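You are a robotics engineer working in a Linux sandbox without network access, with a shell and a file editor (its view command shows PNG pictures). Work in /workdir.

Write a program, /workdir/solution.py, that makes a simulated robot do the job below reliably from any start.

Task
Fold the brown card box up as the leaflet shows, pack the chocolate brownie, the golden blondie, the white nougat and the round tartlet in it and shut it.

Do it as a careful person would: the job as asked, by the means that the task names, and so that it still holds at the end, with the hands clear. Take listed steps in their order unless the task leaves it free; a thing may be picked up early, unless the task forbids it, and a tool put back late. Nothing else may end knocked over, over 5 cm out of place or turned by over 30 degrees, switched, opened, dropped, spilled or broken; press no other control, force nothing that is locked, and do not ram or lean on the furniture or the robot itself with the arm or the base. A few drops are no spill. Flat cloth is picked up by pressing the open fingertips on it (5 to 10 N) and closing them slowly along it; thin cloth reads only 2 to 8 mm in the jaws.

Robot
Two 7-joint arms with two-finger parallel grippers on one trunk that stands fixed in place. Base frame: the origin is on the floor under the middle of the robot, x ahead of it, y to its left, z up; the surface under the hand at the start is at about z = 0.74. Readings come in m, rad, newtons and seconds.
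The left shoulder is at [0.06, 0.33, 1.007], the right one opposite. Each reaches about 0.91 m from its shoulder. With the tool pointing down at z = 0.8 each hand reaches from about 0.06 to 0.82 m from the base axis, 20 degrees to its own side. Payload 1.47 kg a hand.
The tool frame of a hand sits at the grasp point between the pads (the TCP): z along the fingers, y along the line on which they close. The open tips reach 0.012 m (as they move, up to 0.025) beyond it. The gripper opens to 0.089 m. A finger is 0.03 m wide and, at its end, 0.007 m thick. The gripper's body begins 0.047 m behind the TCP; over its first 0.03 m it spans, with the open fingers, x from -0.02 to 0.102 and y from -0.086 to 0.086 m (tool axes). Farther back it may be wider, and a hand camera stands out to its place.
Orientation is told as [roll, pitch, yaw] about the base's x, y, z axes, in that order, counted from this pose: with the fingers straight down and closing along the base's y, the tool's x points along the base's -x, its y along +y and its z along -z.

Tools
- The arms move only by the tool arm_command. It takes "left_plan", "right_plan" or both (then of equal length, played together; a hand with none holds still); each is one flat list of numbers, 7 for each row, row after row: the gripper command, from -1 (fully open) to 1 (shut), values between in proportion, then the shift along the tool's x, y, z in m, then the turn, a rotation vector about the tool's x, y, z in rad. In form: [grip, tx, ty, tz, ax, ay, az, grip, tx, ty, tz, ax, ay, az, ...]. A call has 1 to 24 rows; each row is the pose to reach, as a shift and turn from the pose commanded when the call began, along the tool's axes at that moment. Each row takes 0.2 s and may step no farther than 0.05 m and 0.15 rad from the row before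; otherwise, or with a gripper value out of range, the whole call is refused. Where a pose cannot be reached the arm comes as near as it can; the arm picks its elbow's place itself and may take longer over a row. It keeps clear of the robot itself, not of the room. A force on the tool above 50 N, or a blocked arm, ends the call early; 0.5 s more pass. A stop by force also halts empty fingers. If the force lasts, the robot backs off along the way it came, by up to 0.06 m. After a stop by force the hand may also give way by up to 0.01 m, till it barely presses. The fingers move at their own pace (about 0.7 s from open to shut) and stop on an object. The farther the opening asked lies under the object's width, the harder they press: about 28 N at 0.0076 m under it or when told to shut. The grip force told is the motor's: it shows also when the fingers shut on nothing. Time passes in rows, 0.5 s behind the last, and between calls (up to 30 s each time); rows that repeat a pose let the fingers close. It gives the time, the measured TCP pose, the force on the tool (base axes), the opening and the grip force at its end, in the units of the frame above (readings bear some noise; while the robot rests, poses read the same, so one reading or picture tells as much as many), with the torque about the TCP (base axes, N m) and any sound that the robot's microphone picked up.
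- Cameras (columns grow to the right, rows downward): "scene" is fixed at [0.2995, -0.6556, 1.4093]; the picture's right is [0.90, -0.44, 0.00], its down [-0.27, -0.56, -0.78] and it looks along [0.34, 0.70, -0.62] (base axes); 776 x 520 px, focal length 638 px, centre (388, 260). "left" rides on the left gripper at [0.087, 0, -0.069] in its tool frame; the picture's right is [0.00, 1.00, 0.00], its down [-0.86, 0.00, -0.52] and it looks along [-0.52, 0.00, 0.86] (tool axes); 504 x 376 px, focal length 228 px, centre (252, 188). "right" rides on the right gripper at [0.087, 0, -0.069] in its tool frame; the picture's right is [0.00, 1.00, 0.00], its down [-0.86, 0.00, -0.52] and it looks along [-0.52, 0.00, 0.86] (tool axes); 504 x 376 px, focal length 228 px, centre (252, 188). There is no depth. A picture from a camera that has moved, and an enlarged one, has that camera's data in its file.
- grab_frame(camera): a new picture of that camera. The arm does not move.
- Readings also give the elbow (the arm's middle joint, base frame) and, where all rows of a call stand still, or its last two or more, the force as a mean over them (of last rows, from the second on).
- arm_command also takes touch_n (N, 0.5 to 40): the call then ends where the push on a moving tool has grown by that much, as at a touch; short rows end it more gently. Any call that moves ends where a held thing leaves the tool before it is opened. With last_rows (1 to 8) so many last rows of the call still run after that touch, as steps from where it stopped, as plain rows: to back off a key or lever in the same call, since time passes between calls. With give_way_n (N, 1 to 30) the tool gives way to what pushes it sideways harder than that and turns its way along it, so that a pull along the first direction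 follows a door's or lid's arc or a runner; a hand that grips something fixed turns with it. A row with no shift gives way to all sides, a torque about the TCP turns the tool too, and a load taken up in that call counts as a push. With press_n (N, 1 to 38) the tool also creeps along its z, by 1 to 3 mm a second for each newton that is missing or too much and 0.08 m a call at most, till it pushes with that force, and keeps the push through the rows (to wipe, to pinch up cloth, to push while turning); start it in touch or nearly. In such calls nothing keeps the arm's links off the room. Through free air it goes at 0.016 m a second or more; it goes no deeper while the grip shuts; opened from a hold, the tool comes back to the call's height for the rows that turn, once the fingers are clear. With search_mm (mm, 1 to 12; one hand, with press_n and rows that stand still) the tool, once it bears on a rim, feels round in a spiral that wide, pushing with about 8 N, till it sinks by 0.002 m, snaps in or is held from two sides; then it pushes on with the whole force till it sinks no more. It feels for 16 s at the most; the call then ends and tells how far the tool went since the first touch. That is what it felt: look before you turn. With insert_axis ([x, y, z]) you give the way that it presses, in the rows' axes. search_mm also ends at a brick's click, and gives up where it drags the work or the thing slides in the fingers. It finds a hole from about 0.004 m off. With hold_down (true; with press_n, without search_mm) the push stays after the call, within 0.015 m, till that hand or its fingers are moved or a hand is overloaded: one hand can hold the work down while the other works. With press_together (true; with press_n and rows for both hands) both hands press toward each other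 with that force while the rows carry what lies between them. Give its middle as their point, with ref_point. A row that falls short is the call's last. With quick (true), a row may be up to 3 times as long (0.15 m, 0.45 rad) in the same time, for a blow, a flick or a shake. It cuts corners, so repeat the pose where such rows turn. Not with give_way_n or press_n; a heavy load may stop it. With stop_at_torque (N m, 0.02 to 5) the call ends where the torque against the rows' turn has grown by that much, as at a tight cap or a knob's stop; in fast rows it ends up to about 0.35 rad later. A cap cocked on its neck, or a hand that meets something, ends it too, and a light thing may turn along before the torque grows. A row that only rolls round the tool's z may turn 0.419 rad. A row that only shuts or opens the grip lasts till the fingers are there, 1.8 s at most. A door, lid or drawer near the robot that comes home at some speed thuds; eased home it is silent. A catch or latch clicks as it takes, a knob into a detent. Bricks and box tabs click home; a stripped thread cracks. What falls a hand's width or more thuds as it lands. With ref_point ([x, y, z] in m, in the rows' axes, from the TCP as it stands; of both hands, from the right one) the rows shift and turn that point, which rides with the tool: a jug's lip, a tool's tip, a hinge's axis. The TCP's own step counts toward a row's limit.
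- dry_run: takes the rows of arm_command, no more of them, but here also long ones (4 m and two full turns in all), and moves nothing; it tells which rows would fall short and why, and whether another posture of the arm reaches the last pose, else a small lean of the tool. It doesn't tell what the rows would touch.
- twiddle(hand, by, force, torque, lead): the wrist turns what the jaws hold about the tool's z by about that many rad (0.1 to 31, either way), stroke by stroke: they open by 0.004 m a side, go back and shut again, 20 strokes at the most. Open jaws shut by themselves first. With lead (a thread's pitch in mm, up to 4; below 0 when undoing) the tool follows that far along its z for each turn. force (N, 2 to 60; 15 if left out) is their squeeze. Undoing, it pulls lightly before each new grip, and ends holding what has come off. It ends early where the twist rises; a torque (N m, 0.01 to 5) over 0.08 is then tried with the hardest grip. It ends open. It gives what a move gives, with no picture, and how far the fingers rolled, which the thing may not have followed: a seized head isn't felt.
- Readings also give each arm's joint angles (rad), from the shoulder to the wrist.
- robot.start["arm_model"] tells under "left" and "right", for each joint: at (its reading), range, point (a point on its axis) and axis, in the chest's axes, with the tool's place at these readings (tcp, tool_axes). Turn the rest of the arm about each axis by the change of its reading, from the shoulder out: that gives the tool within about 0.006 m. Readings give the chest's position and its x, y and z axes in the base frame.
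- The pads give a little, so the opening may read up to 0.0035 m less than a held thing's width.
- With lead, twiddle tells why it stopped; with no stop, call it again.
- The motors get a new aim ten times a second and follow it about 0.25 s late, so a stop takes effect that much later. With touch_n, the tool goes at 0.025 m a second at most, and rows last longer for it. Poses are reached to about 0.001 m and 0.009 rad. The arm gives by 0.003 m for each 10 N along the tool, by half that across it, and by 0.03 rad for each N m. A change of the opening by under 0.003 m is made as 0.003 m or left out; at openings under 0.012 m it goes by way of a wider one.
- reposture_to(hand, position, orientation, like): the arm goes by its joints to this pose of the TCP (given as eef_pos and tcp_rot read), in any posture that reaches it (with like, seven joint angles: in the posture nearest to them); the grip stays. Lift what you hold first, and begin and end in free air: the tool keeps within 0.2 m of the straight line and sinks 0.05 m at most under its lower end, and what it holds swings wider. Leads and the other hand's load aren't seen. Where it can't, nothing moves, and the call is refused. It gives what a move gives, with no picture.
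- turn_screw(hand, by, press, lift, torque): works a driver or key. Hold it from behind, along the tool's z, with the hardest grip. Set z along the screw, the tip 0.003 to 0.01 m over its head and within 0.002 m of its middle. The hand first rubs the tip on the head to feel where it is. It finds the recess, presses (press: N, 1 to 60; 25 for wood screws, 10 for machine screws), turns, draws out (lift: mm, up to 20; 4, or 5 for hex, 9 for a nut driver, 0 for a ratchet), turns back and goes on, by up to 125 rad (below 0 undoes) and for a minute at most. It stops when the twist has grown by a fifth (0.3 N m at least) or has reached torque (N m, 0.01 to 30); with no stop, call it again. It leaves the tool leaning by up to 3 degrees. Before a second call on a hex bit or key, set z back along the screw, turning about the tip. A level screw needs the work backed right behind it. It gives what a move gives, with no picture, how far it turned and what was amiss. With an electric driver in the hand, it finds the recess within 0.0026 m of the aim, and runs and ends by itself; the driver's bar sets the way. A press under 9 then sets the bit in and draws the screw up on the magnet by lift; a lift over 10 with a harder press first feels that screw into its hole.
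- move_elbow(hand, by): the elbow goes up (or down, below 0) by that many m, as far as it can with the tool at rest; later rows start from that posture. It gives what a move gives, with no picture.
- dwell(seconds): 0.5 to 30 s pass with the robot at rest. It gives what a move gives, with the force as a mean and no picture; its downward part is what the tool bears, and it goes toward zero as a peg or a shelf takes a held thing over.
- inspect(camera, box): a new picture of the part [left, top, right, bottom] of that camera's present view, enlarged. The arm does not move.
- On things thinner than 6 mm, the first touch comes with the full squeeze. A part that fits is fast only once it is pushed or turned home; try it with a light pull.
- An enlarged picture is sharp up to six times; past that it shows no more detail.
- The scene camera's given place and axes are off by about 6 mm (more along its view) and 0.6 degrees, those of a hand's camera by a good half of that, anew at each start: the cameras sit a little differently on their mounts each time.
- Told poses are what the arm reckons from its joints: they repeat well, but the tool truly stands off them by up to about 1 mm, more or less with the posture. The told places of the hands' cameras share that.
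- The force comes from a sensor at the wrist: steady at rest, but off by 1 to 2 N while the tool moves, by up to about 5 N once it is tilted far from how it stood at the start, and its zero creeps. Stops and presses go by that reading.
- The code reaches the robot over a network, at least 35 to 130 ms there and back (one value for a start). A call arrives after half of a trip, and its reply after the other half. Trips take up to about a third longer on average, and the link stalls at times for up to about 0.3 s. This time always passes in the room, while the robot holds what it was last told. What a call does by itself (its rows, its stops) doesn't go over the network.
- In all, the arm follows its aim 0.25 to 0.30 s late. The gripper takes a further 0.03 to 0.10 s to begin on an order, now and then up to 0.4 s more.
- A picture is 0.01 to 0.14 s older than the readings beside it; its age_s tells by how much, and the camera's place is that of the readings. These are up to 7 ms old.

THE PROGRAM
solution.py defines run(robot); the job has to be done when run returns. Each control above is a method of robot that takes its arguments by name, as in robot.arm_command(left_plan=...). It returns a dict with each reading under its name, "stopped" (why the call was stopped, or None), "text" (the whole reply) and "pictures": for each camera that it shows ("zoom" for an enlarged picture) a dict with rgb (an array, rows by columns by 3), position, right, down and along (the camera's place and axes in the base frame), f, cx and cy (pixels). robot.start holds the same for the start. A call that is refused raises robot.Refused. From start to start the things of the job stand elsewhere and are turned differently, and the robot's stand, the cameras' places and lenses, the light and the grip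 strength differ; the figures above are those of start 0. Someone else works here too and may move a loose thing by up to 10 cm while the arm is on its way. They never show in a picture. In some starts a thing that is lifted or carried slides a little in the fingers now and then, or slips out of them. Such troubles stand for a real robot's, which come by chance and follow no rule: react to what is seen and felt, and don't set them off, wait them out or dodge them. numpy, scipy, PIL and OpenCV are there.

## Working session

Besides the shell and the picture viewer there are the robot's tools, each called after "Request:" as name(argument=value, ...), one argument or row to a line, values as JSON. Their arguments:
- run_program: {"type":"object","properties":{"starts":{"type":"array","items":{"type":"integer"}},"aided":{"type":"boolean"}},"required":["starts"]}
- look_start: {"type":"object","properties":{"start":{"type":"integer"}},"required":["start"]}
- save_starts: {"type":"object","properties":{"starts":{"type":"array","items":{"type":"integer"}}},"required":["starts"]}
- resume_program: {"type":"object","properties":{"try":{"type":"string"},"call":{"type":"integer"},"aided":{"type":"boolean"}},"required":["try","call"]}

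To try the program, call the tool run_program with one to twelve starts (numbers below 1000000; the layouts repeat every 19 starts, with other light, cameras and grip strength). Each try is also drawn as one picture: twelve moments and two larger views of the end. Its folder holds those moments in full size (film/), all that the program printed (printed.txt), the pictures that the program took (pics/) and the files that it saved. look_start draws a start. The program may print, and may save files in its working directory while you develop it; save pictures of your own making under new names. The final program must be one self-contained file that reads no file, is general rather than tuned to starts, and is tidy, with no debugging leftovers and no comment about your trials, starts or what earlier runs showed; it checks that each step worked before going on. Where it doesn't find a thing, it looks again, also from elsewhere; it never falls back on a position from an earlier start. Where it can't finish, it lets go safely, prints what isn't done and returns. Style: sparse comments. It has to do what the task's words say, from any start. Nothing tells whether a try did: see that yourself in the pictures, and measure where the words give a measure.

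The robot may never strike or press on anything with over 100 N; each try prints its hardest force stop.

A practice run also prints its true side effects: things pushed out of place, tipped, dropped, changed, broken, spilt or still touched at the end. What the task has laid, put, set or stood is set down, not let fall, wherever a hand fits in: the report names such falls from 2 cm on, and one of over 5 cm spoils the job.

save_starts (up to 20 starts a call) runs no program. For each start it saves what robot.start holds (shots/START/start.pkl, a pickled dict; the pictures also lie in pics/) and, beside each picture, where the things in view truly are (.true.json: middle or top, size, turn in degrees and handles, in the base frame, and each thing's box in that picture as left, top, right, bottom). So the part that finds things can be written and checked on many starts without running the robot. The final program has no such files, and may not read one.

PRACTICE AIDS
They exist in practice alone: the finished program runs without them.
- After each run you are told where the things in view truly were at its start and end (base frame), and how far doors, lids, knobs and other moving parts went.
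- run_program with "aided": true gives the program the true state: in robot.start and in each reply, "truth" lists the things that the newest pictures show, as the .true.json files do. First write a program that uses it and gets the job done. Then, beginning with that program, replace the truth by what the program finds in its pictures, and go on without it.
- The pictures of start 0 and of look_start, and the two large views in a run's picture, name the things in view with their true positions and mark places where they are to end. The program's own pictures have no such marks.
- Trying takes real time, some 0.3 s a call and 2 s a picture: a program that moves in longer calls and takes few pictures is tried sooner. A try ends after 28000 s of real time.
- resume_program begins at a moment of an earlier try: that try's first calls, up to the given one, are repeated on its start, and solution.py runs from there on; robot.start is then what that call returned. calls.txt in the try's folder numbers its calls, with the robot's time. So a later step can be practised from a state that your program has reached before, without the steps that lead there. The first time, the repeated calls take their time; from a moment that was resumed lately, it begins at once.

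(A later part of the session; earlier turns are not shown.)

```bash
cd /workdir && cat dev/a0.py dev/a1.py dev/a2.py
```

```text
"""Fold the card box from its flat blank, pack the four bakes in it and shut it."""
import math
import re
from contextlib import suppress
from itertools import permutations

import cv2
import numpy as np
from scipy.ndimage import maximum_filter1d
from scipy.optimize import least_squares
from scipy.spatial.transform import Rotation as Rot

X, Y, Z = np.eye(3)
TABLE = 0.74
DOWN = np.diag([-1.0, 1.0, -1.0])
OPEN = 0.0888
HALF_FINGER = 0.015
CAMERA = np.array([0.087, 0, -0.069])
HANDS = ('left', 'right')
SHOULDER = {'left': (0.06, 0.33), 'right': (0.06, -0.33)}
STAY = (None, None, None)


class Failed(Exception):
    pass


# Geometry; all angles are in degrees.

def vec(*a):
    return np.array(a, float)


def norm(a):
    return float(np.linalg.norm(a))


def sin(deg):
    return math.sin(math.radians(deg))


def cos(deg):
    return math.cos(math.radians(deg))


def rot(axis, deg):
    return Rot.from_rotvec(axis / norm(axis) * math.radians(deg)).as_matrix()


def wrap(deg, about=0.0, period=360):
    return (deg - about + period / 2) % period - period / 2 + about


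def heading(v):
    return math.degrees(math.atan2(v[1], v[0]))


def toward(deg):
    return vec(cos(deg), sin(deg), 0)


def shares(n):
    return np.arange(1, n + 1) / n


def tip_reach(w):
    """How far the fingertips stand beyond the grasp point at an opening."""
    return float(np.interp(w, [0, 0.02, 0.04, 0.05, 0.06, 0.075, OPEN],
                           [0.0245, 0.0252, 0.0245, 0.0232, 0.0215, 0.0178, 0.0130]))


def upright(camera):
    """Tool axes with the fingers down and the camera toward a heading."""
    return rot(Z, camera + 180) @ DOWN


def lean_to(direction, deg):
    """The turn that tips the hand's back from the vertical toward a level direction."""
    return rot(np.cross(Z, direction), deg)


def split(R):
    """Tool axes as a lean (rotation vector) and the heading of the camera."""
    axis = np.cross(Z, -R[:, 2])
    lean = axis / max(norm(axis), 1e-9) * math.atan2(norm(axis), -R[2, 2])
    return lean, heading(Rot.from_rotvec(-lean).apply(R[:, 0]))


class Frame:
    def __init__(self, origin, yaw):
        self.put(origin, yaw)

    def put(self, origin, yaw):
        self.o, self.yaw, self.R = np.array(origin, float), yaw, rot(Z, yaw)

    def at(self, p):
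        return self.o + np.asarray(p) @ self.R.T

    def local(self, p):
        return (p - self.o) @ self.R

    def pose(self, tip, R, w, pad=None):
        """The hand pose that puts the middle of the tips, or the pad edge of the finger toward `pad`, at `tip`."""
        p = np.asarray(tip, float) - R[:, 2] * tip_reach(w)
        if pad is not None:
            p = p - R[:, 1] * math.copysign(w / 2, R[:, 1] @ pad)
        return self.at(p), self.R @ R, w


def pinned(point, place, yaw, tip=0.0):
    """The frame that has its own `point` at `place`, tipped about its x axis."""
    F = Frame(place, yaw)
    F.R = F.R @ rot(X, tip)
    F.o = F.at(-point)
    return F


# The arms

class Rig:
    """Both arms, driven by ways: lists of (position, axes, opening) in the base frame, None for no change."""

    def __init__(self, robot):
        self.robot, self.last, self.clicks = robot, robot.start, 0
        self.cmd = {h: [*self.pose(h), self.width(h)] for h in HANDS}
        self.mount = {h: np.zeros(6) for h in HANDS}

    def note(self, reply):
        self.last = reply
        self.clicks += sum(line.count('click') for line in reply['text'].splitlines() if line.startswith('heard'))

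    def pose(self, h):
        return np.array(self.last[h + '_eef_pos']), Rot.from_euler('xyz', self.last[h + '_tcp_rot']).as_matrix() @ DOWN

    def force(self, h):
        return np.array(self.last[h + '_ft_force'])

    def width(self, h):
        return self.last[h + '_grip_width']

    def squeeze(self, h):
        return self.last[h + '_grip_force']

    def holds(self, h):
        for _ in range(2):
            if self.squeeze(h) < 0.7:
                self.wait(0.5)
        return self.squeeze(h) >= 0.7

    def sync(self, h):
        self.cmd[h][:2] = self.pose(h)

    def rows(self, h, way, step):
        p, R, w = self.cmd[h]
        out = []
        for q, S, v in way:
            q, S, v = p if q is None else q, R if S is None else S, w if v is None else v
            turn = Rot.from_matrix(R.T @ S).as_rotvec()
            for t in shares(max(1, math.ceil(max(norm(q - p) / step, norm(turn) / 0.14) - 1e-6))):
                out.append((p + (q - p) * t, R @ Rot.from_rotvec(turn * t).as_matrix(), w + (v - w) * t))
            p, R, w = q, S, v
        return out

    def plan(self, h, rows):
        p, R, _ = self.cmd[h]
        return [float(x) for q, S, w in rows
                for x in (np.clip(1 - 2 * w / OPEN, -1, 1), *(R.T @ (q - p)), *Rot.from_matrix(R.T @ S).as_rotvec())]

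    def go(self, ways, step=0.04, holding=None, **options):
        """Play the ways of one or both hands; true if a touch that was asked for ended them."""
        for _ in range(60):
            if holding and not self.holds(holding):
                raise Failed('a thing has slipped out of the fingers')
            plans = {h: self.rows(h, way, step) for h, way in ways.items()}
            wide = any(np.trace(self.cmd[h][1].T @ row[1]) < -0.7 for h in plans for row in plans[h][:24])
            n = min(max(map(len, plans.values())), 18 if wide else 24)
            part = {h: (rows + rows[-1:] * n)[:n] for h, rows in plans.items()}
            self.note(self.robot.arm_command(**{h + '_plan': self.plan(h, rows) for h, rows in part.items()}, **options))
            text, why, short = self.last['text'], self.last['stopped'], 0
            row = re.search(r'row (\d+)', why or '')
            n = min(n, int(row.group(1))) if row else n
            for h, rows in part.items():
                self.cmd[h] = list(rows[n - 1])
                if why or h + ' hand out of reach' in text:
                    self.sync(h)
                    short = max(short, norm(self.cmd[h][0] - rows[-1][0]))
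            # A stop also ends the push of a hand that was holding the work down.
            relaxed = {h: [tuple(self.cmd[h])] for h in HANDS
                       if why and h not in ways and norm(self.cmd[h][0] - self.pose(h)[0]) > 0.003}
            for h in relaxed:
                self.sync(h)
            if why and 'left the tool' not in why:
                if 'touch_n' in options:
                    return True
                raise Failed('a hand has run into something')
            if not why and all(len(rows) <= n for rows in plans.values()):
                if short > 0.012:
                    raise Failed('an arm does not reach')
                return False
            ways = {**relaxed, **{h: rows[n:] or rows[-1:] for h, rows in plans.items()}}
        raise Failed('a move does not come to its end')

    def move(self, h, *way, **options):
        return self.go({h: way}, **options)

    def shift(self, h, d, **options):
        return self.move(h, (self.cmd[h][0] + d, None, None), **options)

    def swing(self, h, goal):
        """A straight way to a pose, rolling the way round that the wrist has room for."""
        (p, R, w), (q, S, v) = self.cmd[h], goal
        (lean0, turn0), (lean1, turn1) = split(R), split(S)
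        roll = math.degrees(self.last[h + '_joint angles'][6]) * (1 if h == 'left' else -1)
        turn0 = wrap(turn0, heading(p[:2] - SHOULDER[h]) + roll)
        turn1 = wrap(turn1, heading(q[:2] - SHOULDER[h]))
        return [(p + (q - p) * t, Rot.from_rotvec(lean0 + (lean1 - lean0) * t).as_matrix() @ upright(turn0 + (turn1 - turn0) * t),
                 w + (v - w) * t) for t in shares(max(1, math.ceil(abs(turn1 - turn0) / 40)))]

    def travel(self, **goals):
        self.go({h: self.swing(h, goal) + [STAY] for h, goal in goals.items()})
        for h in goals:
            self.sync(h)

    def settle(self, **goals):
        """Travel through free air and take up the easy posture, out of which the arms wind themselves as they work."""
        self.rise()
        with suppress(Failed):
            self.travel(**goals)
        for h, (p, R, _) in goals.items():
            with suppress(self.robot.Refused):
                self.reposture(h, p, R)

    def rise(self, height=0.2):
        low = [h for h in HANDS if self.pose(h)[0][2] < TABLE + height - 0.01]
        if low:
            with suppress(Failed):
                self.go({h: [(vec(*self.pose(h)[0][:2], TABLE + height), None, None)] for h in low}, step=0.025)

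    def back_off(self, h):
        """Let go and draw the hand back along its fingers."""
        self.sync(h)
        p, R, _ = self.cmd[h]
        with suppress(Failed, self.robot.Refused):
            self.move(h, (None, None, min(OPEN, self.width(h) + 0.015)), STAY, STAY, (p - R[:, 2] * 0.06, None, None), step=0.015)

    def withdraw(self):
        for h in HANDS:
            self.back_off(h)
        self.rise()

    def stiffly(self, **goals):
        """Go to poses under load, making up for what the arms give."""
        self.go({h: [goal, STAY] for h, goal in goals.items()}, step=0.006)
        self.go({h: [(2 * p - self.pose(h)[0], None, None)] for h, (p, _, _) in goals.items()}, step=0.006)

    def give(self, h, force):
        """How far the command has to lead the hand for it to push with `force`."""
        r = self.cmd[h][0] - (*SHOULDER[h], 1.007)
        along = r * (r @ force) / (r @ r)
        return 0.00035 * along + 0.0021 * (r @ r) * (force - along)

    def bear(self, h, force, zero, within=2.0):
        """With the hand in touch, bring its push to `force`; gives the push reached."""
        for _ in range(6):
            missing = force - (zero - self.force(h))
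            if norm(missing) < within:
                break
            self.shift(h, 0.9 * self.give(h, missing), step=0.006)
        return zero - self.force(h)

    def wait(self, seconds):
        self.note(self.robot.dwell(seconds=seconds))

    def reposture(self, h, p, R):
        self.last = self.robot.reposture_to(hand=h, position=list(map(float, p)), like=[-0.5, 0.5, 0.8, 1.6, -0.4, 1.3, 0.0],
                                            orientation=Rot.from_matrix(R @ DOWN).as_euler('xyz').tolist())
        self.sync(h)

    def picture(self, h, box):
        if box:
            return self.robot.inspect(camera=h, box=box)['pictures']['zoom']
        return self.robot.grab_frame(camera=h)['pictures'][h]

    def look(self, h, box=None, masked=True):
        return View(self.picture(h, box), self.mount[h], self.width(h) if masked else None)


def looking(target, camera, height, lean=0.0, w=OPEN):
    """A hand pose whose camera stands `height` over `target` and shows it clear of the fingers."""
    R = lean_to(-toward(camera), lean) @ upright(camera)
    return target + height * (Z + toward(camera) * sin(16 - lean)) - R @ CAMERA, R, w


# The blank, in the frame of its base: x to the right, y toward the lid.

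HALF_X, HALF_Y, EAR_Y, WALL, RIM, CARD = 0.0865, 0.0765, 0.0732, 0.045, 0.0068, 0.003
INNER, LID, LID_X, FLAP = 0.0455, 0.1433, 0.0822, 0.037
MIDDLE = vec(0, 0.06, 0)
TOE = vec(0, -HALF_Y - CARD / 2, 0)
HALF_OUTLINE = [(0.08, -0.176), (0.083, -0.129), (0.132, -0.129), (0.132, 0.126), (0.09, 0.128), (0.12, 0.165), (0.12, 0.24),
                (0.08, 0.265), (0.065, 0.302)]
OUTLINE = np.array([(s * x, y, 0) for s in (-1, 1) for x, y in HALF_OUTLINE[::s]])

# How a line looks: the contrast of a dark line, of a cut edge's dots or, below 0, of a change of shade
SCORE, CUT, CORNER = 0.04, 0.1, -0.08

# name: parent, middle of the crease, way out from it, length, half width
PANELS = {'front': (None, (0, -HALF_Y), -Y, WALL, 0.083),
          'rim': ('front', (0, -HALF_Y - WALL), -Y, RIM, 0.083),
          'inner': ('rim', (0, -HALF_Y - WALL - RIM), -Y, INNER, 0.08),
          'back': (None, (0, HALF_Y), Y, WALL, 0.083),
          'lid': ('back', (0, HALF_Y + WALL), Y, LID, LID_X),
          'tuck': ('lid', (0, HALF_Y + WALL + LID), Y, FLAP, 0.076),
          **{('side', s): (None, (s * HALF_X, 0), s * X, WALL, 0.074) for s in (-1, 1)},
          **{('wing', s): ('lid', (s * LID_X, 0.2), s * X, FLAP, 0.055) for s in (-1, 1)},
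          **{('ear', s, e): (('side', s), (s * (HALF_X + WALL / 2), e * EAR_Y), e * Y, 0.055, 0.02)
             for s in (-1, 1) for e in (-1, 1)}}


def unfold(folds):
    """Each panel's crease middle, way out, way along the crease and inward normal."""
    moved, out = {None: (np.eye(3), np.zeros(3))}, {}
    for name, (parent, middle, way, _, _) in PANELS.items():
        (R, t), hinge, axis = moved[parent], vec(*middle, CARD / 2), np.cross(way, Z)
        S = R @ rot(axis, folds.get(name, 0))
        moved[name] = S, R @ hinge + t - S @ hinge
        out[name] = R @ hinge + t, S @ way, S @ axis, S @ Z
    return out


def strokes(middle, along, half, look):
    n = max(1, round(half / 0.009))
    return [np.r_[middle + along * half * u, along, look] for u in (2 * np.arange(n) + 1) / n - 1]


def edge_lines(folds, name):
    """Strokes on the cut edge that is on top of a side wall or an ear, else on the outside of a panel's crease."""
    panels, (parent, _, _, length, half) = unfold(folds), PANELS[name]
    hinge, way, along, normal = panels[name]
    if name[0] == 'side':
        return strokes(hinge + way * (length - 0.0005), along, half, CUT)
    if name[0] == 'ear':
        return strokes(hinge + way * 0.022 + panels[parent][1] * 0.0201, way, 0.014, CUT) * 2
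    corner = normal + (panels[parent][3] if parent else Z)
    return strokes(hinge - corner / norm(corner) * 0.0018, along, half - 0.004, CORNER)


def box_lines(folds):
    """Short strokes (place, direction, look) on the parts whose place is certain."""
    out = []
    for name, (hinge, _, along, normal) in unfold(folds).items():
        if not folds.get(name) and normal[2] > 0.99 and name not in ('rim', 'inner'):
            line = strokes(hinge + normal * CARD / 2, along, PANELS[name][4] - 0.003, SCORE)
            out += [s for s in line if name != 'front' or not 0.022 < abs(s[0]) < 0.068]
    raised = [name for name in folds if name[0] in ('side', 'ear') and folds[name] > 70]
    if 'front' in folds:
        raised += ['front', 'rim', 'inner'] + ['back', 'lid', 'tuck'] * ('lid' in folds)
    out += [line for name in raised for line in edge_lines(folds, name)]
    return np.array(out)


def unhidden(lines, folds, eye):
    """Which strokes no raised panel hides from a point."""
    P, seen = lines[:, :3], np.ones(len(lines), bool)
    for name, (hinge, way, along, normal) in unfold(folds).items():
        if hinge[2] + way[2] * 0.01 > CARD:
            t = (hinge - P) @ normal / ((eye - P) @ normal)
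            hit = P + t[:, None] * (eye - P) - hinge
            u, v = hit @ way, hit @ along
            seen &= ~((t > 0) & (t < 1) & (u > -0.001) & (u < PANELS[name][3] - 0.001) & (np.abs(v) < PANELS[name][4]))
    return seen


# Seeing

FINE = 0.0004


class View:
    def __init__(self, picture, mount=np.zeros(6), opening=None):
        self.f, self.middle = picture['f'], vec(picture['cx'], picture['cy']) - 0.5
        self.told = np.array(picture['position']), np.column_stack([picture[k] for k in ('right', 'down', 'along')])
        self.remount(mount)
        self.colour = np.log(np.asarray(picture['rgb'], 'f4') + 10)
        if opening is not None:
            self.colour[self.fingers(opening)] = np.nan
        self.grey = self.colour.mean(2)

    def remount(self, mount):
        p, R = self.told
        self.p, self.R = p + R @ mount[:3], R @ Rot.from_rotvec(mount[3:]).as_matrix()

    def fingers(self, w):
        mask, axes = np.zeros(self.colour.shape[:2], 'u1'), np.array([(0, 1, 0), (-0.857, 0, -0.515), (-0.515, 0, 0.857)])
        for s in (-1, 1):
            corners = [(x, s * (w / 2 + y), tip_reach(w) + z) for x in (-0.02, 0.02)
                       for y, z in ((-0.004, 0.003), (0.011, 0.003), (0.026, -0.046), (-0.004, -0.075), (0.06, -0.075))]
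            q = (corners - CAMERA) @ axes.T
            cv2.fillConvexPoly(mask, cv2.convexHull((q[:, :2] / q[:, 2:] * self.f + self.middle).astype('i4')), 1)
        mask[round(self.middle[1] + 0.715 * self.f):] = 1
        return mask > 0

    def pixel(self, P):
        q = (P - self.p) @ self.R
        return q[..., :2] / np.maximum(q[..., 2:], 1e-3) * self.f + self.middle

    def around(self, P):
        """The part of the picture to enlarge for a closer look at a point."""
        size = vec(*self.grey.shape[::-1])
        middle = np.clip(self.pixel(P), 0.28 * size, 0.72 * size)
        return [round(x) for x in (*(middle - 0.28 * size), *(middle + 0.28 * size))]

    def ray(self, uv):
        return np.concatenate([(uv - self.middle) / self.f, np.ones_like(uv[..., :1])], -1) @ self.R.T

    def sample(self, image, P):
        """The image's values at points of the room; NaN where it does not show them."""
        uv = np.clip(self.pixel(P), -9, 9999).astype('f4')
        values = cv2.remap(image, uv.reshape(len(uv), -1, 2), None, cv2.INTER_LINEAR, borderValue=(np.nan,) * 3)
        return values.reshape(uv.shape[:-1] + image.shape[2:])


def grid(middle, half, step, z):
    x, y = (middle[i] + step * np.arange(-round(half / step), round(half / step) + 1) for i in (0, 1))
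    return np.stack(np.meshgrid(x, y, [z], indexing='ij'), -1)[:, :, 0]


def blur(image, sigma):
    return cv2.GaussianBlur(image, (2 * math.ceil(2 * sigma) + 1,) * 2, sigma)


def search(view, folds, middle, half, yaws, step=0.003):
    """The place and turn, within `half` of `middle`, at which the most lines of the box show."""
    n, pad, lines = 2 * round(half / step) + 1, round(0.29 / step), box_lines(folds)
    layers, images = {}, (blur(view.grey, 0.7), -blur(np.abs(view.grey - blur(view.grey, 1.2)), 0.7))
    for z, cut in {(line[2].round(3), line[6] == CUT) for line in lines}:
        flat = blur(view.sample(images[int(cut)], grid(middle, (n // 2 + pad) * step, step, TABLE + z)), 0.8)
        layers[z, cut] = [np.nan_to_num(cv2.Sobel(flat, -1, i, j)) for i, j in ((0, 1), (1, 0), (0, 2), (1, 1), (2, 0))]
    best = -np.inf, None
    for yaw in yaws:
        F = Frame((*middle[:2], TABLE), yaw)
        total, shown = np.zeros((n, n), 'f4'), {}
        for line in lines[unhidden(lines, folds, F.local(view.p))] if folds else lines:
            z, (a, b, _), look = line[2].round(3), F.R @ line[3:6], line[6]
            key = z, round(abs(line[3]), 1), look
            if key not in shown:
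                x, y, xx, xy, yy = layers[z, look == CUT]
                ridge = (b * b - a * a) * (xx - yy) - 4 * a * b * xy if look > 0 else (abs(a * y - b * x) - abs(a * x + b * y)) / 4
                shown[key] = np.clip(ridge / (1.5 * abs(look)), -1, 1).astype('f4')
            i, j = np.round((F.R @ line[:3])[:2] / step).astype(int) + pad
            total += shown[key][i:i + n, j:j + n]
        i, j = np.unravel_index(total.argmax(), total.shape)
        if total[i, j] > best[0]:
            best = total[i, j], Frame(F.o + step * vec(i - n // 2, j - n // 2, 0), yaw)
    return best[1]


def evidence(view, B, lines, folds, gate):
    """The strokes in view, the directions across them, and how well a line shows at each offset up to `gate`."""
    P, T = B.at(lines[:, :3]), lines[:, 3:6] @ B.R.T
    N = np.cross(T, P - view.p)
    N /= np.linalg.norm(N, axis=1)[:, None]
    k, flank = round(gate / FINE), 11
    u, v = FINE * np.arange(-k - flank - 4, k + flank + 5), np.linspace(-0.008, 0.008, 17)
    strips = view.sample(view.grey, P[:, None, None] + u[:, None, None] * N[:, None, None] + v[:, None] * T[:, None, None])
    profile = np.where(lines[:, 6:] == CUT, -np.abs(strips[..., 3:] - strips[..., :-3]).mean(2), strips.mean(2))
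    smooth = np.lib.stride_tricks.sliding_window_view(profile, 9, 1) @ np.hanning(11)[1:-1] / 5
    at = lambda shift: smooth[:, flank + shift:flank + shift + 2 * k + 1]
    ridge = np.minimum((at(-flank) + at(flank)) / 2 - at(0), 4 * (np.minimum(at(-flank), at(flank)) - at(0)))
    strength = np.where(lines[:, 6:] > 0, ridge, np.abs(at(2) - at(-2))) / np.abs(lines[:, 6:])
    seen, strength = np.isfinite(strength[:, k]) & unhidden(lines, folds, B.local(view.p)), np.nan_to_num(strength)
    peaks = np.tanh(np.maximum(strength, 0)) * (strength == maximum_filter1d(strength, 9))
    spread = np.exp(-0.5 * (np.subtract.outer(*[np.arange(2 * k + 1)] * 2) * FINE / 0.0012) ** 2)
    return lines[seen], N[seen], (peaks[seen, None] * spread).max(2)


def nudged(B, x):
    return Frame(B.o + (x[0], x[1], 0), B.yaw + 300 * x[2])


def refine(views, B, folds):
    """The frame near B that lays the box's lines on those of the pictures, and how well they fit both ways (1 at most)."""
    lines = box_lines(folds)
    for half in (0.01, 0.002):
        moves = np.stack(np.meshgrid(*[np.linspace(-half, half, 17)] * 3), -1).reshape(-1, 3)
        L, N, shown = map(np.concatenate, zip(*[evidence(view, B, lines, folds, 2 * half) for view in views]))
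        effect = np.c_[N[:, :2], np.cross(B.at(L[:, :3]) - B.o, N)[:, 2] * math.radians(300)]
        offsets = np.round(moves @ effect.T / FINE).astype(int) + shown.shape[1] // 2
        fits = shown[np.arange(len(L)), np.clip(offsets, 0, shown.shape[1] - 1)]
        i = np.argmax(fits.sum(1) - np.sum((moves / 0.006) ** 2, 1))
        B, across = nudged(B, moves[i]), np.abs(L[:, 3]) > 0.7
    return B, math.sqrt(math.prod(fits[i, group].sum() / max(8, group.sum()) for group in (across, ~across)))


def showing(views, B, folds, names):
    """How well the edges of the named panels show where these folds put them (1 at most)."""
    lines = np.array([line for name in names for line in edge_lines(folds, name)])
    shown = [evidence(view, B, lines, folds, 0.004)[2] for view in views]
    return sum(s[:, s.shape[1] // 2].sum() for s in shown) / max(len(lines), sum(map(len, shown)))


def gauge(views, B, name, angles, edges=None):
    """Note and give the fold at which a panel's edges show best; 0 if they show at none."""
    fit, angle = max((showing(views, B, {**B.folds, name: a}, edges or [name]), a) for a in angles)
    B.folds[name] = angle if fit > 0.3 else 0
    return B.folds[name]


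def matches(view, B, lines):
    """The strokes that show in the picture, and their pixels."""
    L, N, shown = evidence(view, B, lines, {}, 0.004)
    offsets, clear = FINE * (shown.argmax(1) - shown.shape[1] // 2), shown.max(1) > 0.5
    return L[clear], view.pixel(B.at(L[:, :3]) + N * offsets[:, None])[clear]


def misses(view, B, lines, uv):
    N = np.cross(lines[:, 3:6] @ B.R.T, view.ray(uv))
    return np.sum((B.at(lines[:, :3]) - view.p) * N, 1) / np.linalg.norm(N, axis=1)


def fit_mounts(views, B):
    """The blank's frame, how the cameras really sit and the worst view's miss, from (hand, view) pairs of the flat blank."""
    lines, found = box_lines({}), []
    for h, view in views:
        C, _ = refine([view], search(view, {}, B.o, 0.021, B.yaw + np.arange(-4, 5)), {})
        found.append((h, view, *matches(view, C, lines)))

    def mounts(x):
        return dict(zip(HANDS, x[3:].reshape(2, 6)))

    def off(x):
        for h, view, _, _ in found:
            view.remount(mounts(x)[h])
        return np.concatenate([misses(view, nudged(B, x), L, uv) for _, view, L, uv in found]
                              + [x[3:] * np.tile(np.repeat((0.15, 0.1), 3), 2)])

    x = least_squares(off, np.zeros(15)).x
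    x = least_squares(off, x, loss='cauchy', f_scale=0.001).x
    off(x)
    worst = max(np.median(np.abs(misses(view, nudged(B, x), L, uv))) if len(L) > 5 else np.inf for _, view, L, uv in found)
    return nudged(B, x), mounts(x), worst
```

```bash
cd /workdir && cat dev/a3.py dev/a4.py dev/a5.py
```

```text
BOARD, FLOOR, BAKE_TOP = TABLE + 0.01, TABLE + CARD, 0.015
# name: width, round or not, the mix of log colours that is about 1 higher on its top than around it
BAKES = {'chocolate brownie': (0.048, False, (-1, -1.5, 1.4)),
         'golden blondie': (0.048, False, (1.5, 1.5, -3)),
         'white nougat': (0.048, False, (-1.3, 0, 2.1)),
         'round tartlet': (0.052, True, (0.5, -2.7, 1))}
NUT_RING = np.array([0.012 * toward(a) + 0.017 * Z for a in range(0, 360, 18)])


def outline(is_round):
    """Points and outward normals on a square bake's edge, or on that of the tartlet's filling."""
    if is_round:
        N = np.array([toward(a) for a in range(0, 360, 18)])
        return 0.021 * N, N
    N = np.repeat([X, Y, -X, -Y], 5, 0)
    return 0.0237 * N + np.cross(Z, N) * np.tile(np.linspace(-0.018, 0.018, 5), 4)[:, None], N


def nuts(view, places):
    """How clearly the ring of five hazelnuts shows around each place (1 at most)."""
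    ring = np.nan_to_num(view.sample(blur(view.colour, 1), places + NUT_RING))
    power = (np.abs(np.fft.rfft(ring, axis=1)) ** 2).sum(2)
    return power[:, 5] / (power[:, 1:].sum(1) + 0.2)


def spot_bake(view, name, middle, half, foot=BOARD):
    """Where within `half` of `middle` a bake's outline fits best, and how well (1 at most)."""
    _, is_round, mix = BAKES[name]
    tone, (edge, normals), yaw = view.colour @ np.array(mix, 'f4'), outline(is_round), 0
    pixel = norm(view.p - (*middle[:2], foot)) / view.f
    for half, step, turn, by_nuts in ((half, 0.004, 15, 0.4), (0.004, 0.001, 3, 0), (0.001, 0.00033, 1, 0)):
        places, gap, fits = grid(middle, half, step, foot).reshape(-1, 1, 3), max(0.75 * step, 1.2 * pixel, 0.001), []
        soft, bonus = blur(tone, max(0.5, 0.5 * gap / pixel)), by_nuts * nuts(view, places)
        for a in [0] if is_round else yaw + turn * np.arange(-3, 4):
            P, N = places + edge @ rot(Z, a).T, normals @ rot(Z, a).T
            P[..., 2] += BAKE_TOP * (is_round | (np.sum(N * (view.p - P), -1) < 0))
            contrast = np.nan_to_num(view.sample(soft, P - N * gap) - view.sample(soft, P + N * gap))
            score = np.maximum(-0.3, np.tanh(2 * contrast)).mean(1) + bonus
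            fits.append((score.max(), a, places[score.argmax(), 0]))
        score, yaw, middle = max(fits, key=lambda fit: fit[0])
    return Frame(middle, yaw), score


def unmoved(before, after, F):
    """Whether a bake's top shows in a second view where it did in the first."""
    top, area = (np.nan_to_num(view.sample(blur(view.grey, 1), grid(F.o, half, 0.001, F.o[2] + BAKE_TOP + 0.003)))
                 for view, half in ((before, 0.016), (after, 0.022)))
    return cv2.matchTemplate(area, top, cv2.TM_CCOEFF_NORMED).max() > 0.45


def free_depth(views):
    """The x of the table's near edge and of the leaflet's foot, where the wood's warm colour ends."""
    G = grid((0.6, -0.1), 0.384, 0.004, TABLE)
    warm = np.array([view.sample(blur(view.colour[..., 0] - view.colour[..., 2], 1), G) for view in views])
    steps = np.clip(warm[:, 4:84] - warm[:, :80], -0.15, 0.15)
    i = np.argmax(np.nansum(steps, (0, 2)) / (np.isfinite(steps).sum((0, 2)) + 20)) + 2
    edge = G[i, 0, 0]
    pallor = np.fmin(*[np.nanmedian(shown[i + 3:i + 60]) - shown for shown in warm])
    far = G[((pallor > 0.17) & (G[..., 1] < 0.02) & (G[..., 0] > edge + 0.45)).sum(1) > 8, 0, 0]
    return edge, far.min() if len(far) else edge + 0.53


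def floor_view(view, B):
    """The colours in the box on the level of a bake's top, in steps of 2 mm."""
    return view.sample(blur(view.colour, 1), B.at(grid((0, 0), 0.08, 0.002, CARD + BAKE_TOP)))


def landed(before, after):
    """Where in the box a bake has come to lie, from the change of hue between two floor views; None if nothing has."""
    change = np.nan_to_num(after - before - np.nanmedian(after - before, (0, 1))).std(2)
    cover = cv2.blur(np.clip(change / 0.1, 0, 1).astype('f4'), (23, 23), borderType=cv2.BORDER_CONSTANT)
    i, j = np.unravel_index(cover.argmax(), cover.shape)
    return 0.002 * vec(i - 40, j - 40, 0) if cover.max() > 0.5 else None


# Finding things

PARKED = {'left': (vec(0.44, 0.2, 1.0), upright(0), OPEN), 'right': (vec(0.42, -0.46, 1.0), upright(0), OPEN)}
PLACES = (0.034, 0.033), (-0.034, 0.033), (0.034, -0.027), (-0.034, -0.027)


class Box(Frame):
    """The base of the box, its folds and free places, the room around it and where the bakes were last seen."""

    def __init__(self):
        super().__init__((0.55, -0.15, TABLE), -100)
        self.folds, self.bakes, self.free = {}, {}, list(PLACES)
        self.edge = self.far = self.side = self.floor = None


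def apart(F, G):
    return norm(F.o - G.o) + 0.002 * abs(F.yaw - G.yaw)


def overview(g, **places):
    R = lean_to(-X, 30) @ upright(0)
    g.settle(**{h: (vec(*p, 1.1), R, OPEN) for h, p in places.items()})
    return [g.look(h) for h in places]


def find_box(g, B):
    """A faint sight of the box counts once it is seen at the same spot from another place."""
    faint = []
    for place in ((0.44, -0.2), (0.36, -0.3), (0.5, -0.1), (0.36, -0.1), (0.52, -0.25)):
        view, = overview(g, right=place)
        F, fit = refine([view], search(view, B.folds, (place[0] + 0.09, place[1] + 0.04), 0.3, np.arange(-280, 80, 2)), B.folds)
        if fit > 0.42 or any(apart(F, G) < 0.02 for G in faint):
            return B.put(F.o, F.yaw)
        faint += [F] * (fit > 0.22)
    raise Failed('the box is not to be seen')


def find_bake(g, B, name, view=None):
    for place in ((0.44, 0.2), (0.36, 0.3), (0.5, 0.1), (0.4, 0.0)):
        view = view or overview(g, left=place)[0]
        F, fit = spot_bake(view, name, (B.edge + 0.31, place[1]), 0.29)
        if fit > 0.58:
            return F
        view = None
    raise Failed(f'the {name} is not to be seen')


def survey(g, B):
    for h, y in zip(HANDS, (0.25, -0.3)):
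        g.reposture(h, (0.45, y, 1.0), upright(0))
    views = overview(g, left=(0.44, 0.2), right=(0.44, -0.2))
    B.edge, B.far = free_depth(views)
    B.bakes = {name: find_bake(g, B, name, views[0]) for name in BAKES}
    B.side = min(F.o[1] for F in B.bakes.values()) - 0.08
    find_box(g, B)


def above(B, hands=HANDS, camera=0, height=0.3):
    middle = B.at((0, -0.025 if 'lid' in B.folds else 0.02, 0))
    return {h: looking(middle + Y * y, camera, height, 10) for h, y in zip(hands, (0.12, -0.12))}


def calibrate(g, B):
    for higher in (0, 0.03, 0.015):
        views = []
        for camera, height in ((55, 0.24), (-60, 0.22), (0, 0.3)):
            g.travel(**above(B, HANDS, camera, height + higher))
            views += [(h, g.look(h)) for h in HANDS]
        F, mounts, miss = fit_mounts(views, B)
        if miss < 0.0017:
            g.mount = mounts
            return B.put(F.o, F.yaw)
        g.settle(left=PARKED['left'])
        find_box(g, B)
    raise Failed('the views of the blank do not agree')


def locate(views, B):
    """The best fit near the last place or anywhere around it; the walls leave the place along them open, so that is tried in steps."""
    guesses = B, search(views[0], B.folds, B.o, 0.12, B.yaw + np.arange(-40, 41, 2))
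    fits = [refine(views, Frame(F.at(Y * y), F.yaw), B.folds) for F in guesses for y in np.linspace(-0.033, 0.033, 7)]
    return max(fits, key=lambda found: found[1] - min(0.12, 5 * apart(found[0], B)))


def view_box(g, B, hands=HANDS):
    """Look at the box from above and note where it is; gives the views."""
    for _ in range(4):
        g.settle(**above(B, hands))
        views = [g.look(h) for h in hands]
        views += [g.look(h, view.around(B.at(0.02 * Z))) for h, view in zip(hands, views)]
        F, fit = locate(views, B)
        if fit < 0.35:
            g.settle(left=PARKED['left'])
            find_box(g, B)
            g.settle(right=PARKED['right'])
            continue
        off = apart(F, B)
        B.put(F.o, F.yaw)
        if off < 0.04:
            return views
    raise Failed('the box cannot be made out from above')


def approach(g, B, poses, hands=HANDS):
    """Take the hands to their poses over the box, and after it if it has been moved meanwhile."""
    for _ in range(3):
        g.travel(**poses())
        was, (F, fit) = Frame(B.o, B.yaw), refine([g.look(h) for h in hands], B, B.folds)
        if fit > 0.55 and apart(F, B) < 0.008:
            return
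        view_box(g, B, hands)
        if apart(was, B) < 0.005:
            return g.travel(**poses())
        if 'front' not in B.folds:
            bring(g, B)
            view_box(g, B)
    raise Failed('the box does not stay in its place')


# Sliding the blank to where both hands can work on it

def work_place(B):
    """Lid away from the robot and clear of the board, with the far ear in the left arm's reach."""
    x, y = max(B.edge + 0.2, min(0.52, B.far - 0.32)), min(-0.13, B.side - 0.18)
    reach = math.sqrt(0.748 ** 2 - (y - 0.26) ** 2) - 0.08
    return Frame((min(x, max(reach, B.edge + 0.11)), y, TABLE), float(np.interp(x, (0.43, 0.52, 0.64), (-112, -100, -95))))


def way_to(B, goal, share):
    """Frames along a share of the way, shifted off the board and the leaflet."""
    out = [Frame(B.o, B.yaw)]
    for t in np.linspace(0, share, 9):
        F = pinned(MIDDLE, B.at(MIDDLE) * (1 - t) + goal.at(MIDDLE) * t, B.yaw + (goal.yaw - B.yaw) * t)
        over = F.at(OUTLINE).max(0) - (max(B.far, goal.o[0] + 0.32) - 0.01, B.side - 0.01, np.inf)
        out.append(Frame(F.o - np.maximum(over, 0), F.yaw))
    return out


def creep_room(spot, creep):
    """Where to set a fingertip that will creep over the card, and how near it then comes to the card's edge."""
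    start = spot - creep * min(0.5, 0.007 / max(norm(creep), 1e-6))
    edge = OUTLINE[:, :2].astype('f4')
    return start, min(cv2.pointPolygonTest(edge, (start + creep * t)[:2].tolist(), True) for t in shares(8))


def pick_spots(B, frames):
    """Two small flat panels, far apart, that stay on the table and in reach; the blank lags in a turn, least if held by its ears."""
    panels = [(hinge + way * PANELS[name][3] / 2, 0.06 if name[0] == 'ear' else 0.12)
              for name, (hinge, way, _, normal) in unfold(B.folds).items()
              if (name in ('inner', 'tuck') or name[0] in ('ear', 'wing')) and normal[2] > 0.99]
    best, turn = (-np.inf, None), math.radians(frames[-1].yaw - frames[0].yaw)
    for (a, lag_a), (b, lag_b) in permutations(panels, 2):
        P, Q = (np.array([F.at(s)[:2] for F in frames]) for s in (a, b))
        far = np.array([np.linalg.norm(p - SHOULDER[h], axis=1) for h, p in zip(HANDS, (P, Q))])
        span, beside = norm(a - b), (P - Q)[:, 1].min()
        way = np.linalg.norm(np.diff([P, Q], axis=1), axis=2).sum(1).max()
        fits = 0.3 < far.min() and far.max() < 0.8 and np.r_[P, Q][:, 0].min() > B.edge + 0.025
        across = np.cross(Z, a - b) / span * turn
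        spots, room = zip(creep_room(a, across * lag_a), creep_room(b, -across * lag_b))
        if fits and span > 0.19 and beside > 0.05 and way < 0.16 and min(room) > 0.006:
            merit = min(span, 0.3) + min(beside, 0.2) - 2 * max(0, far.max() - 0.68) - lag_a - lag_b
            best = max(best, (merit, spots), key=lambda c: c[0])
    return best[1]


def fingertip(h, p):
    """The pose that sets the edge of the shut fingers on p."""
    away = vec(*(p[:2] - SHOULDER[h]), 0)
    R = lean_to(-away, np.interp(norm(away), (0.6, 0.8), (10, 27))) @ upright(heading(away))
    return p + R[:, 0] * HALF_FINGER - R[:, 2] * tip_reach(0), R, 0


def drag(g, B, goal):
    for share in (1, 0.8, 0.65, 0.5, 0.4, 0.3, 0.24, 0.18, 0.12, 0.07):
        frames = way_to(B, goal, share)
        spots = pick_spots(B, frames)
        if spots:
            break
    else:
        raise Failed('the blank is out of reach')
    at = lambda F, z: {h: fingertip(h, F.at(s) + Z * z) for h, s in zip(HANDS, spots)}
    g.travel(**at(B, 0.1))
    g.go({h: [pose] for h, pose in at(B, 0.012).items()}, step=0.025)
    zero = {h: g.force(h) for h in HANDS}
    g.go({h: [pose] for h, pose in at(B, 0.001).items()}, step=0.004)
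    lead = {}
    for h, pose in at(B, 0).items():
        g.bear(h, -8 * Z, zero[h])
        lead[h] = g.cmd[h][0] - pose[0]
    for F, G in zip(frames, frames[1:]):
        start, end = at(F, 0), at(G, 0)
        n = math.ceil(max(norm(end[h][0] - start[h][0]) for h in HANDS) / 0.012)
        if n:
            ways = {}
            for h in HANDS:
                (p, _, _), (q, R, _) = start[h], end[h]
                lead[h] += g.give(h, Z * (g.force(h) - zero[h] - 8 * Z)) * 0.7
                pull = g.give(h, 3 * (q - p) / max(norm(q - p), 0.01))
                turn = Rot.from_matrix(R @ g.cmd[h][1].T).as_rotvec()
                ways[h] = [(p + (q - p) * t + lead[h] + pull, Rot.from_rotvec(turn * t).as_matrix() @ g.cmd[h][1], 0) for t in shares(n)]
            g.go(ways)
            if max(norm((g.force(h) - zero[h])[:2]) for h in HANDS) > 14:
                break
    g.go({h: [(g.pose(h)[0] + Z * z, None, None) for z in (0.004, 0.1)] for h in HANDS})


def bring(g, B):
    goal = work_place(B)
    for _ in range(24):
        if abs(goal.yaw - B.yaw) < 5 and (np.abs(goal.o - B.o) < (0.011, 0.025, 1)).all():
            return
        drag(g, B, goal)
        g.settle(left=PARKED['left'])
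        find_box(g, B)
    raise Failed('the blank does not slide to its place')


# Side walls and ears

HAND_OF = {-1: 'left', 1: 'right'}
UNSURE = 45


def hold(g, B, h, spot, R, force):
    g.move(h, B.pose((*spot, 0.010), R, 0), step=0.025)
    zero = g.force(h)
    g.move(h, B.pose((*spot, 0.002), R, 0), step=0.004)
    g.bear(h, B.R @ force, zero)


def let_go(g, h, height=0.1):
    p = g.pose(h)[0]
    g.move(h, (p + Z * 0.002, None, None), (vec(p[0], p[1], TABLE + height), None, None), step=0.015)


def crease_in(g):
    """Card keeps more of a fold that is held for a while."""
    g.wait(6)


def holding(side):
    return (-side * 0.035, 0.0), lean_to(-side * X, 20) @ upright(90 + 90 * side)


class Crease:
    """A crease on the table and the hand that works on the panel beyond it."""

    def __init__(self, g, B, h, point, out, length, camera):
        self.g, self.B, self.h, self.point, self.out, self.length, self.camera = g, B, h, point, out, length, camera

    def pad(self, u, z, tilt, w=0.04):
        return self.B.pose(self.point + self.out * u + Z * z, lean_to(self.out, tilt) @ upright(self.camera), w, self.out)

    def face(self, a, r, tilt):
        return self.pad(r * cos(a) + CARD / 2 * sin(a), r * sin(a) + CARD / 2 * (1 - cos(a)), tilt)

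    def ready(self, z):
        return self.pad(self.length + 0.008, z, 5, 0.07)

    def lift(self, top, push=18, spring=4.4):
        """Press a pad against the flat panel's edge and carry the edge up by friction."""
        g, h, L, out = self.g, self.h, self.length, self.B.R @ self.out
        for _ in range(3):
            g.move(h, self.ready(0.007), step=0.025)
            zero = g.force(h)
            g.move(h, self.ready(-0.001), step=0.004)
            g.bear(h, -3 * Z, zero, 1.5)
            g.shift(h, -0.012 * out, step=0.004)
            first = -push * out - 3 * Z
            g.bear(h, first, zero, 1.5)
            (p, R, w), way = g.cmd[h], []
            for a in (0.5, 1, 2, *range(4, top + 1, 3)):
                force = -push * (cos(a) * out + sin(a) * Z) + spring * min(1, a / 12) * (cos(a) * Z - sin(a) * out)
                way.append((p + L * ((cos(a) - 1) * out + sin(a) * Z) + g.give(h, force - first), R, w))
            g.move(h, *way, step=0.02)
            carried = norm(g.force(h) - zero) > 6
            g.move(h, self.ready(L * sin(top)), step=0.01)
            if carried:
                break


def raise_side(g, B, side):
    h, other, (spot, R) = HAND_OF[side], HAND_OF[-side], holding(side)
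    c = Crease(g, B, h, vec(side * HALF_X, 0, 0), side * X, WALL, 90)
    approach(g, B, lambda: {other: B.pose((*spot, 0.09), R, 0), h: c.ready(0.08)})
    hold(g, B, other, spot, R, (side * 6, 0, -32))
    if B.folds.get(('side', side), 0) < 14:
        c.lift(44)
    g.move(h, c.pad(WALL + 0.012, 0.005, 25))
    g.move(h, c.pad(0.03, 0.010, 25), c.face(60, 0.028, 25), step=0.006)
    g.move(h, *[c.face(a, 0.03, 20) for a in np.linspace(70, 152, 8)], step=0.008)
    crease_in(g)
    g.move(h, *[c.face(a, 0.03, 20) for a in (110, 90, 70, 50)], c.pad(0.035, 0.075, 20, 0.05))
    let_go(g, other)
    B.folds['side', side] = UNSURE
    return gauge(view_box(g, B), B, ('side', side), range(14, 100, 2)) > 70


def fold_ear(g, B, side, end):
    """Push the ear in with the back of a finger, then wipe it round onto its wall."""
    h, tight, clear = HAND_OF[side], 0.03 if end < 0 else 0.019, 0.068 if end < 0 else 0.058
    up, inward = vec(side * cos(85), 0, sin(85)), vec(-side * sin(85), 0, cos(85))
    R = lean_to(-Y, 15 if end > 0 else 0) @ upright(90)
    hinge = vec(side * HALF_X, end * (EAR_Y + 0.002), CARD / 2)

    def outer(n, t, z=0.009):
        return B.pose(hinge + (-side * n, end * t, z), lean_to(side * X, 10) @ R, 0.04, side * X)

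    def inner(n, t, w, height=0.026):
        return B.pose(hinge + end * t * Y + up * height + inward * n, lean_to(side * X, 5) @ R, w, inward)

    g.move(h, outer(-0.022, 0.042, 0.085), outer(-0.022, 0.042), step=0.02)
    g.move(h, outer(0.015, 0.038), outer(0.036, 0.021), STAY, STAY, step=0.008)
    g.move(h, outer(0.015, clear, 0.015), inner(0.022, clear, 0.05), step=0.015)
    g.move(h, inner(0.026, 0.005, 0.05), inner(0.026, -0.032, 0.04), inner(tight - CARD / 2, -0.032, tight), STAY, step=0.008)
    crease_in(g)
    g.move(h, inner(0.03, -0.03, 0.032), inner(0.03, 0.02, 0.032), inner(0.022, 0.04, 0.04), inner(0.015, 0.04, 0.04, 0.085), step=0.012)


def fold_ears(g, B, side):
    h, other, (spot, R) = HAND_OF[side], HAND_OF[-side], holding(side)
    approach(g, B, lambda: {other: B.pose((*spot, 0.09), R, 0), h: B.pose((side * 0.1, 0, 0.1), upright(90), 0.06)})
    hold(g, B, other, spot, R, (0, 0, -15))
    for end in (-1, 1):
        if B.folds.get(('ear', side, end), 0) < 74:
            fold_ear(g, B, side, end)
    let_go(g, other)
    views = view_box(g, B)
    gauge(views, B, ('side', side), range(50, 100, 2))
    return min([gauge(views, B, ('ear', side, end), range(40, 116, 3)) for end in (-1, 1)]) >= 74


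# The front wall, rolled over the ears until its tabs click into the slots

def raise_front(g, B):
    h, spot, R = 'left', (0.005, 0.045), lean_to(X + Y / 2, 22) @ upright(0)
    edge = Crease(g, B, h, vec(0, -HALF_Y - 0.048, 0), -Y, 0.0485, 180)
    for _ in range(3):
        g.travel(left=edge.ready(0.1))
        approach(g, B, lambda: dict(left=edge.ready(0.1), right=B.pose((*spot, 0.09), R, 0)))
        overhang = B.edge + 0.2 - B.o[0]
        if overhang < 0.012:
            break
        hold(g, B, 'right', spot, R, (0, 0, -8))
        g.shift('right', X * overhang + g.give('right', 3 * X), step=0.012)
        let_go(g, 'right')
        B.put(B.o + X * overhang, B.yaw)
        view_box(g, B)
    hold(g, B, 'right', spot, R, (0, -6, -32))
    edge.lift(55)
    c = Crease(g, B, h, vec(-0.035, -HALF_Y, 0), -Y, 0.0965, 180)
    g.move(h, c.pad(0.11, 0.005, 25))
    zero = g.force(h)
    g.move(h, c.pad(0.080, 0.009, 25), step=0.006)
    g.move(h, *[c.pad(0.076 * cos(a), 0.076 * sin(a), 25, 0.03) for a in range(15, 105, 8)], step=0.012)
    g.move(h, *[c.pad(-0.003 + 0.031 * cos(a), 0.053 + 0.031 * sin(a), 25, 0.025) for a in (135, 150, 165, 180)], step=0.006)
    return norm(g.force(h) - zero) > 2.5


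def bear_down(g, h, force, zero):
    with suppress(Failed):
        for _ in range(18):
            missing = force - norm(g.force(h) - zero)
            if missing < 1.5:
                break
            g.shift(h, min(1, missing / 8) * (g.give(h, -4 * Z) * (1, 1, 0) - 0.003 * Z), step=0.002)
    crease_in(g)


def roll_front(g, B):
    h, clicks = 'left', g.clicks

    def locked():
        return g.clicks >= clicks + 2

    def finger(y, z, tilt, w):
        return B.pose((-0.035, y - HALF_Y, z), lean_to(-Y, tilt) @ lean_to(-X, 8) @ upright(180), w, Y)

    g.move(h, finger(0.037, 0.056, 15, 0.003), STAY, STAY, finger(0.036, 0.055, -8, 0.003))
    g.move(h, *[finger(0.036, 0.0545, -10, w) for w in np.linspace(0.01, 0.064, 14)], STAY)
    g.move(h, finger(0.035, 0.052, 25, 0.064), finger(0.034, 0.050, 30, 0.041), step=0.003)
    let_go(g, 'right')
    for y, z in ((0.033, 0.043), (0.031, 0.036), (0.028, 0.029), (0.022, 0.023), (0.014, 0.018), (0.007, 0.014), (0, 0.01)):
        across = vec(y + 0.002, max(0, z - 0.026))
        g.move(h, finger(y, z, heading(across), norm(across)), STAY, step=0.006)
    on_rim = lambda z: B.pose((0.045, 0.004 - HALF_Y, z), lean_to(X, 15) @ upright(0), 0)
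    g.travel(right=on_rim(0.09))
    g.move('right', on_rim(0.056))
    zero = g.force('right')
    for force in (40, 45, 45):
        if not locked():
            bear_down(g, 'right', force, zero)
    g.move(h, (None, None, 0.02), STAY, STAY)
    for _ in range(2):
        bear_down(g, 'right', 45, zero)
    let_go(g, 'right', 0.12)
    g.move(h, (None, None, 0.035), STAY, STAY)
    g.shift(h, Z * 0.1)
    B.folds.update({'front': 90, 'rim': 87, 'inner': 93, ('side', -1): 89, ('side', 1): 89, ('ear', -1, -1): 90, ('ear', 1, -1): 90})
    return locked()
```

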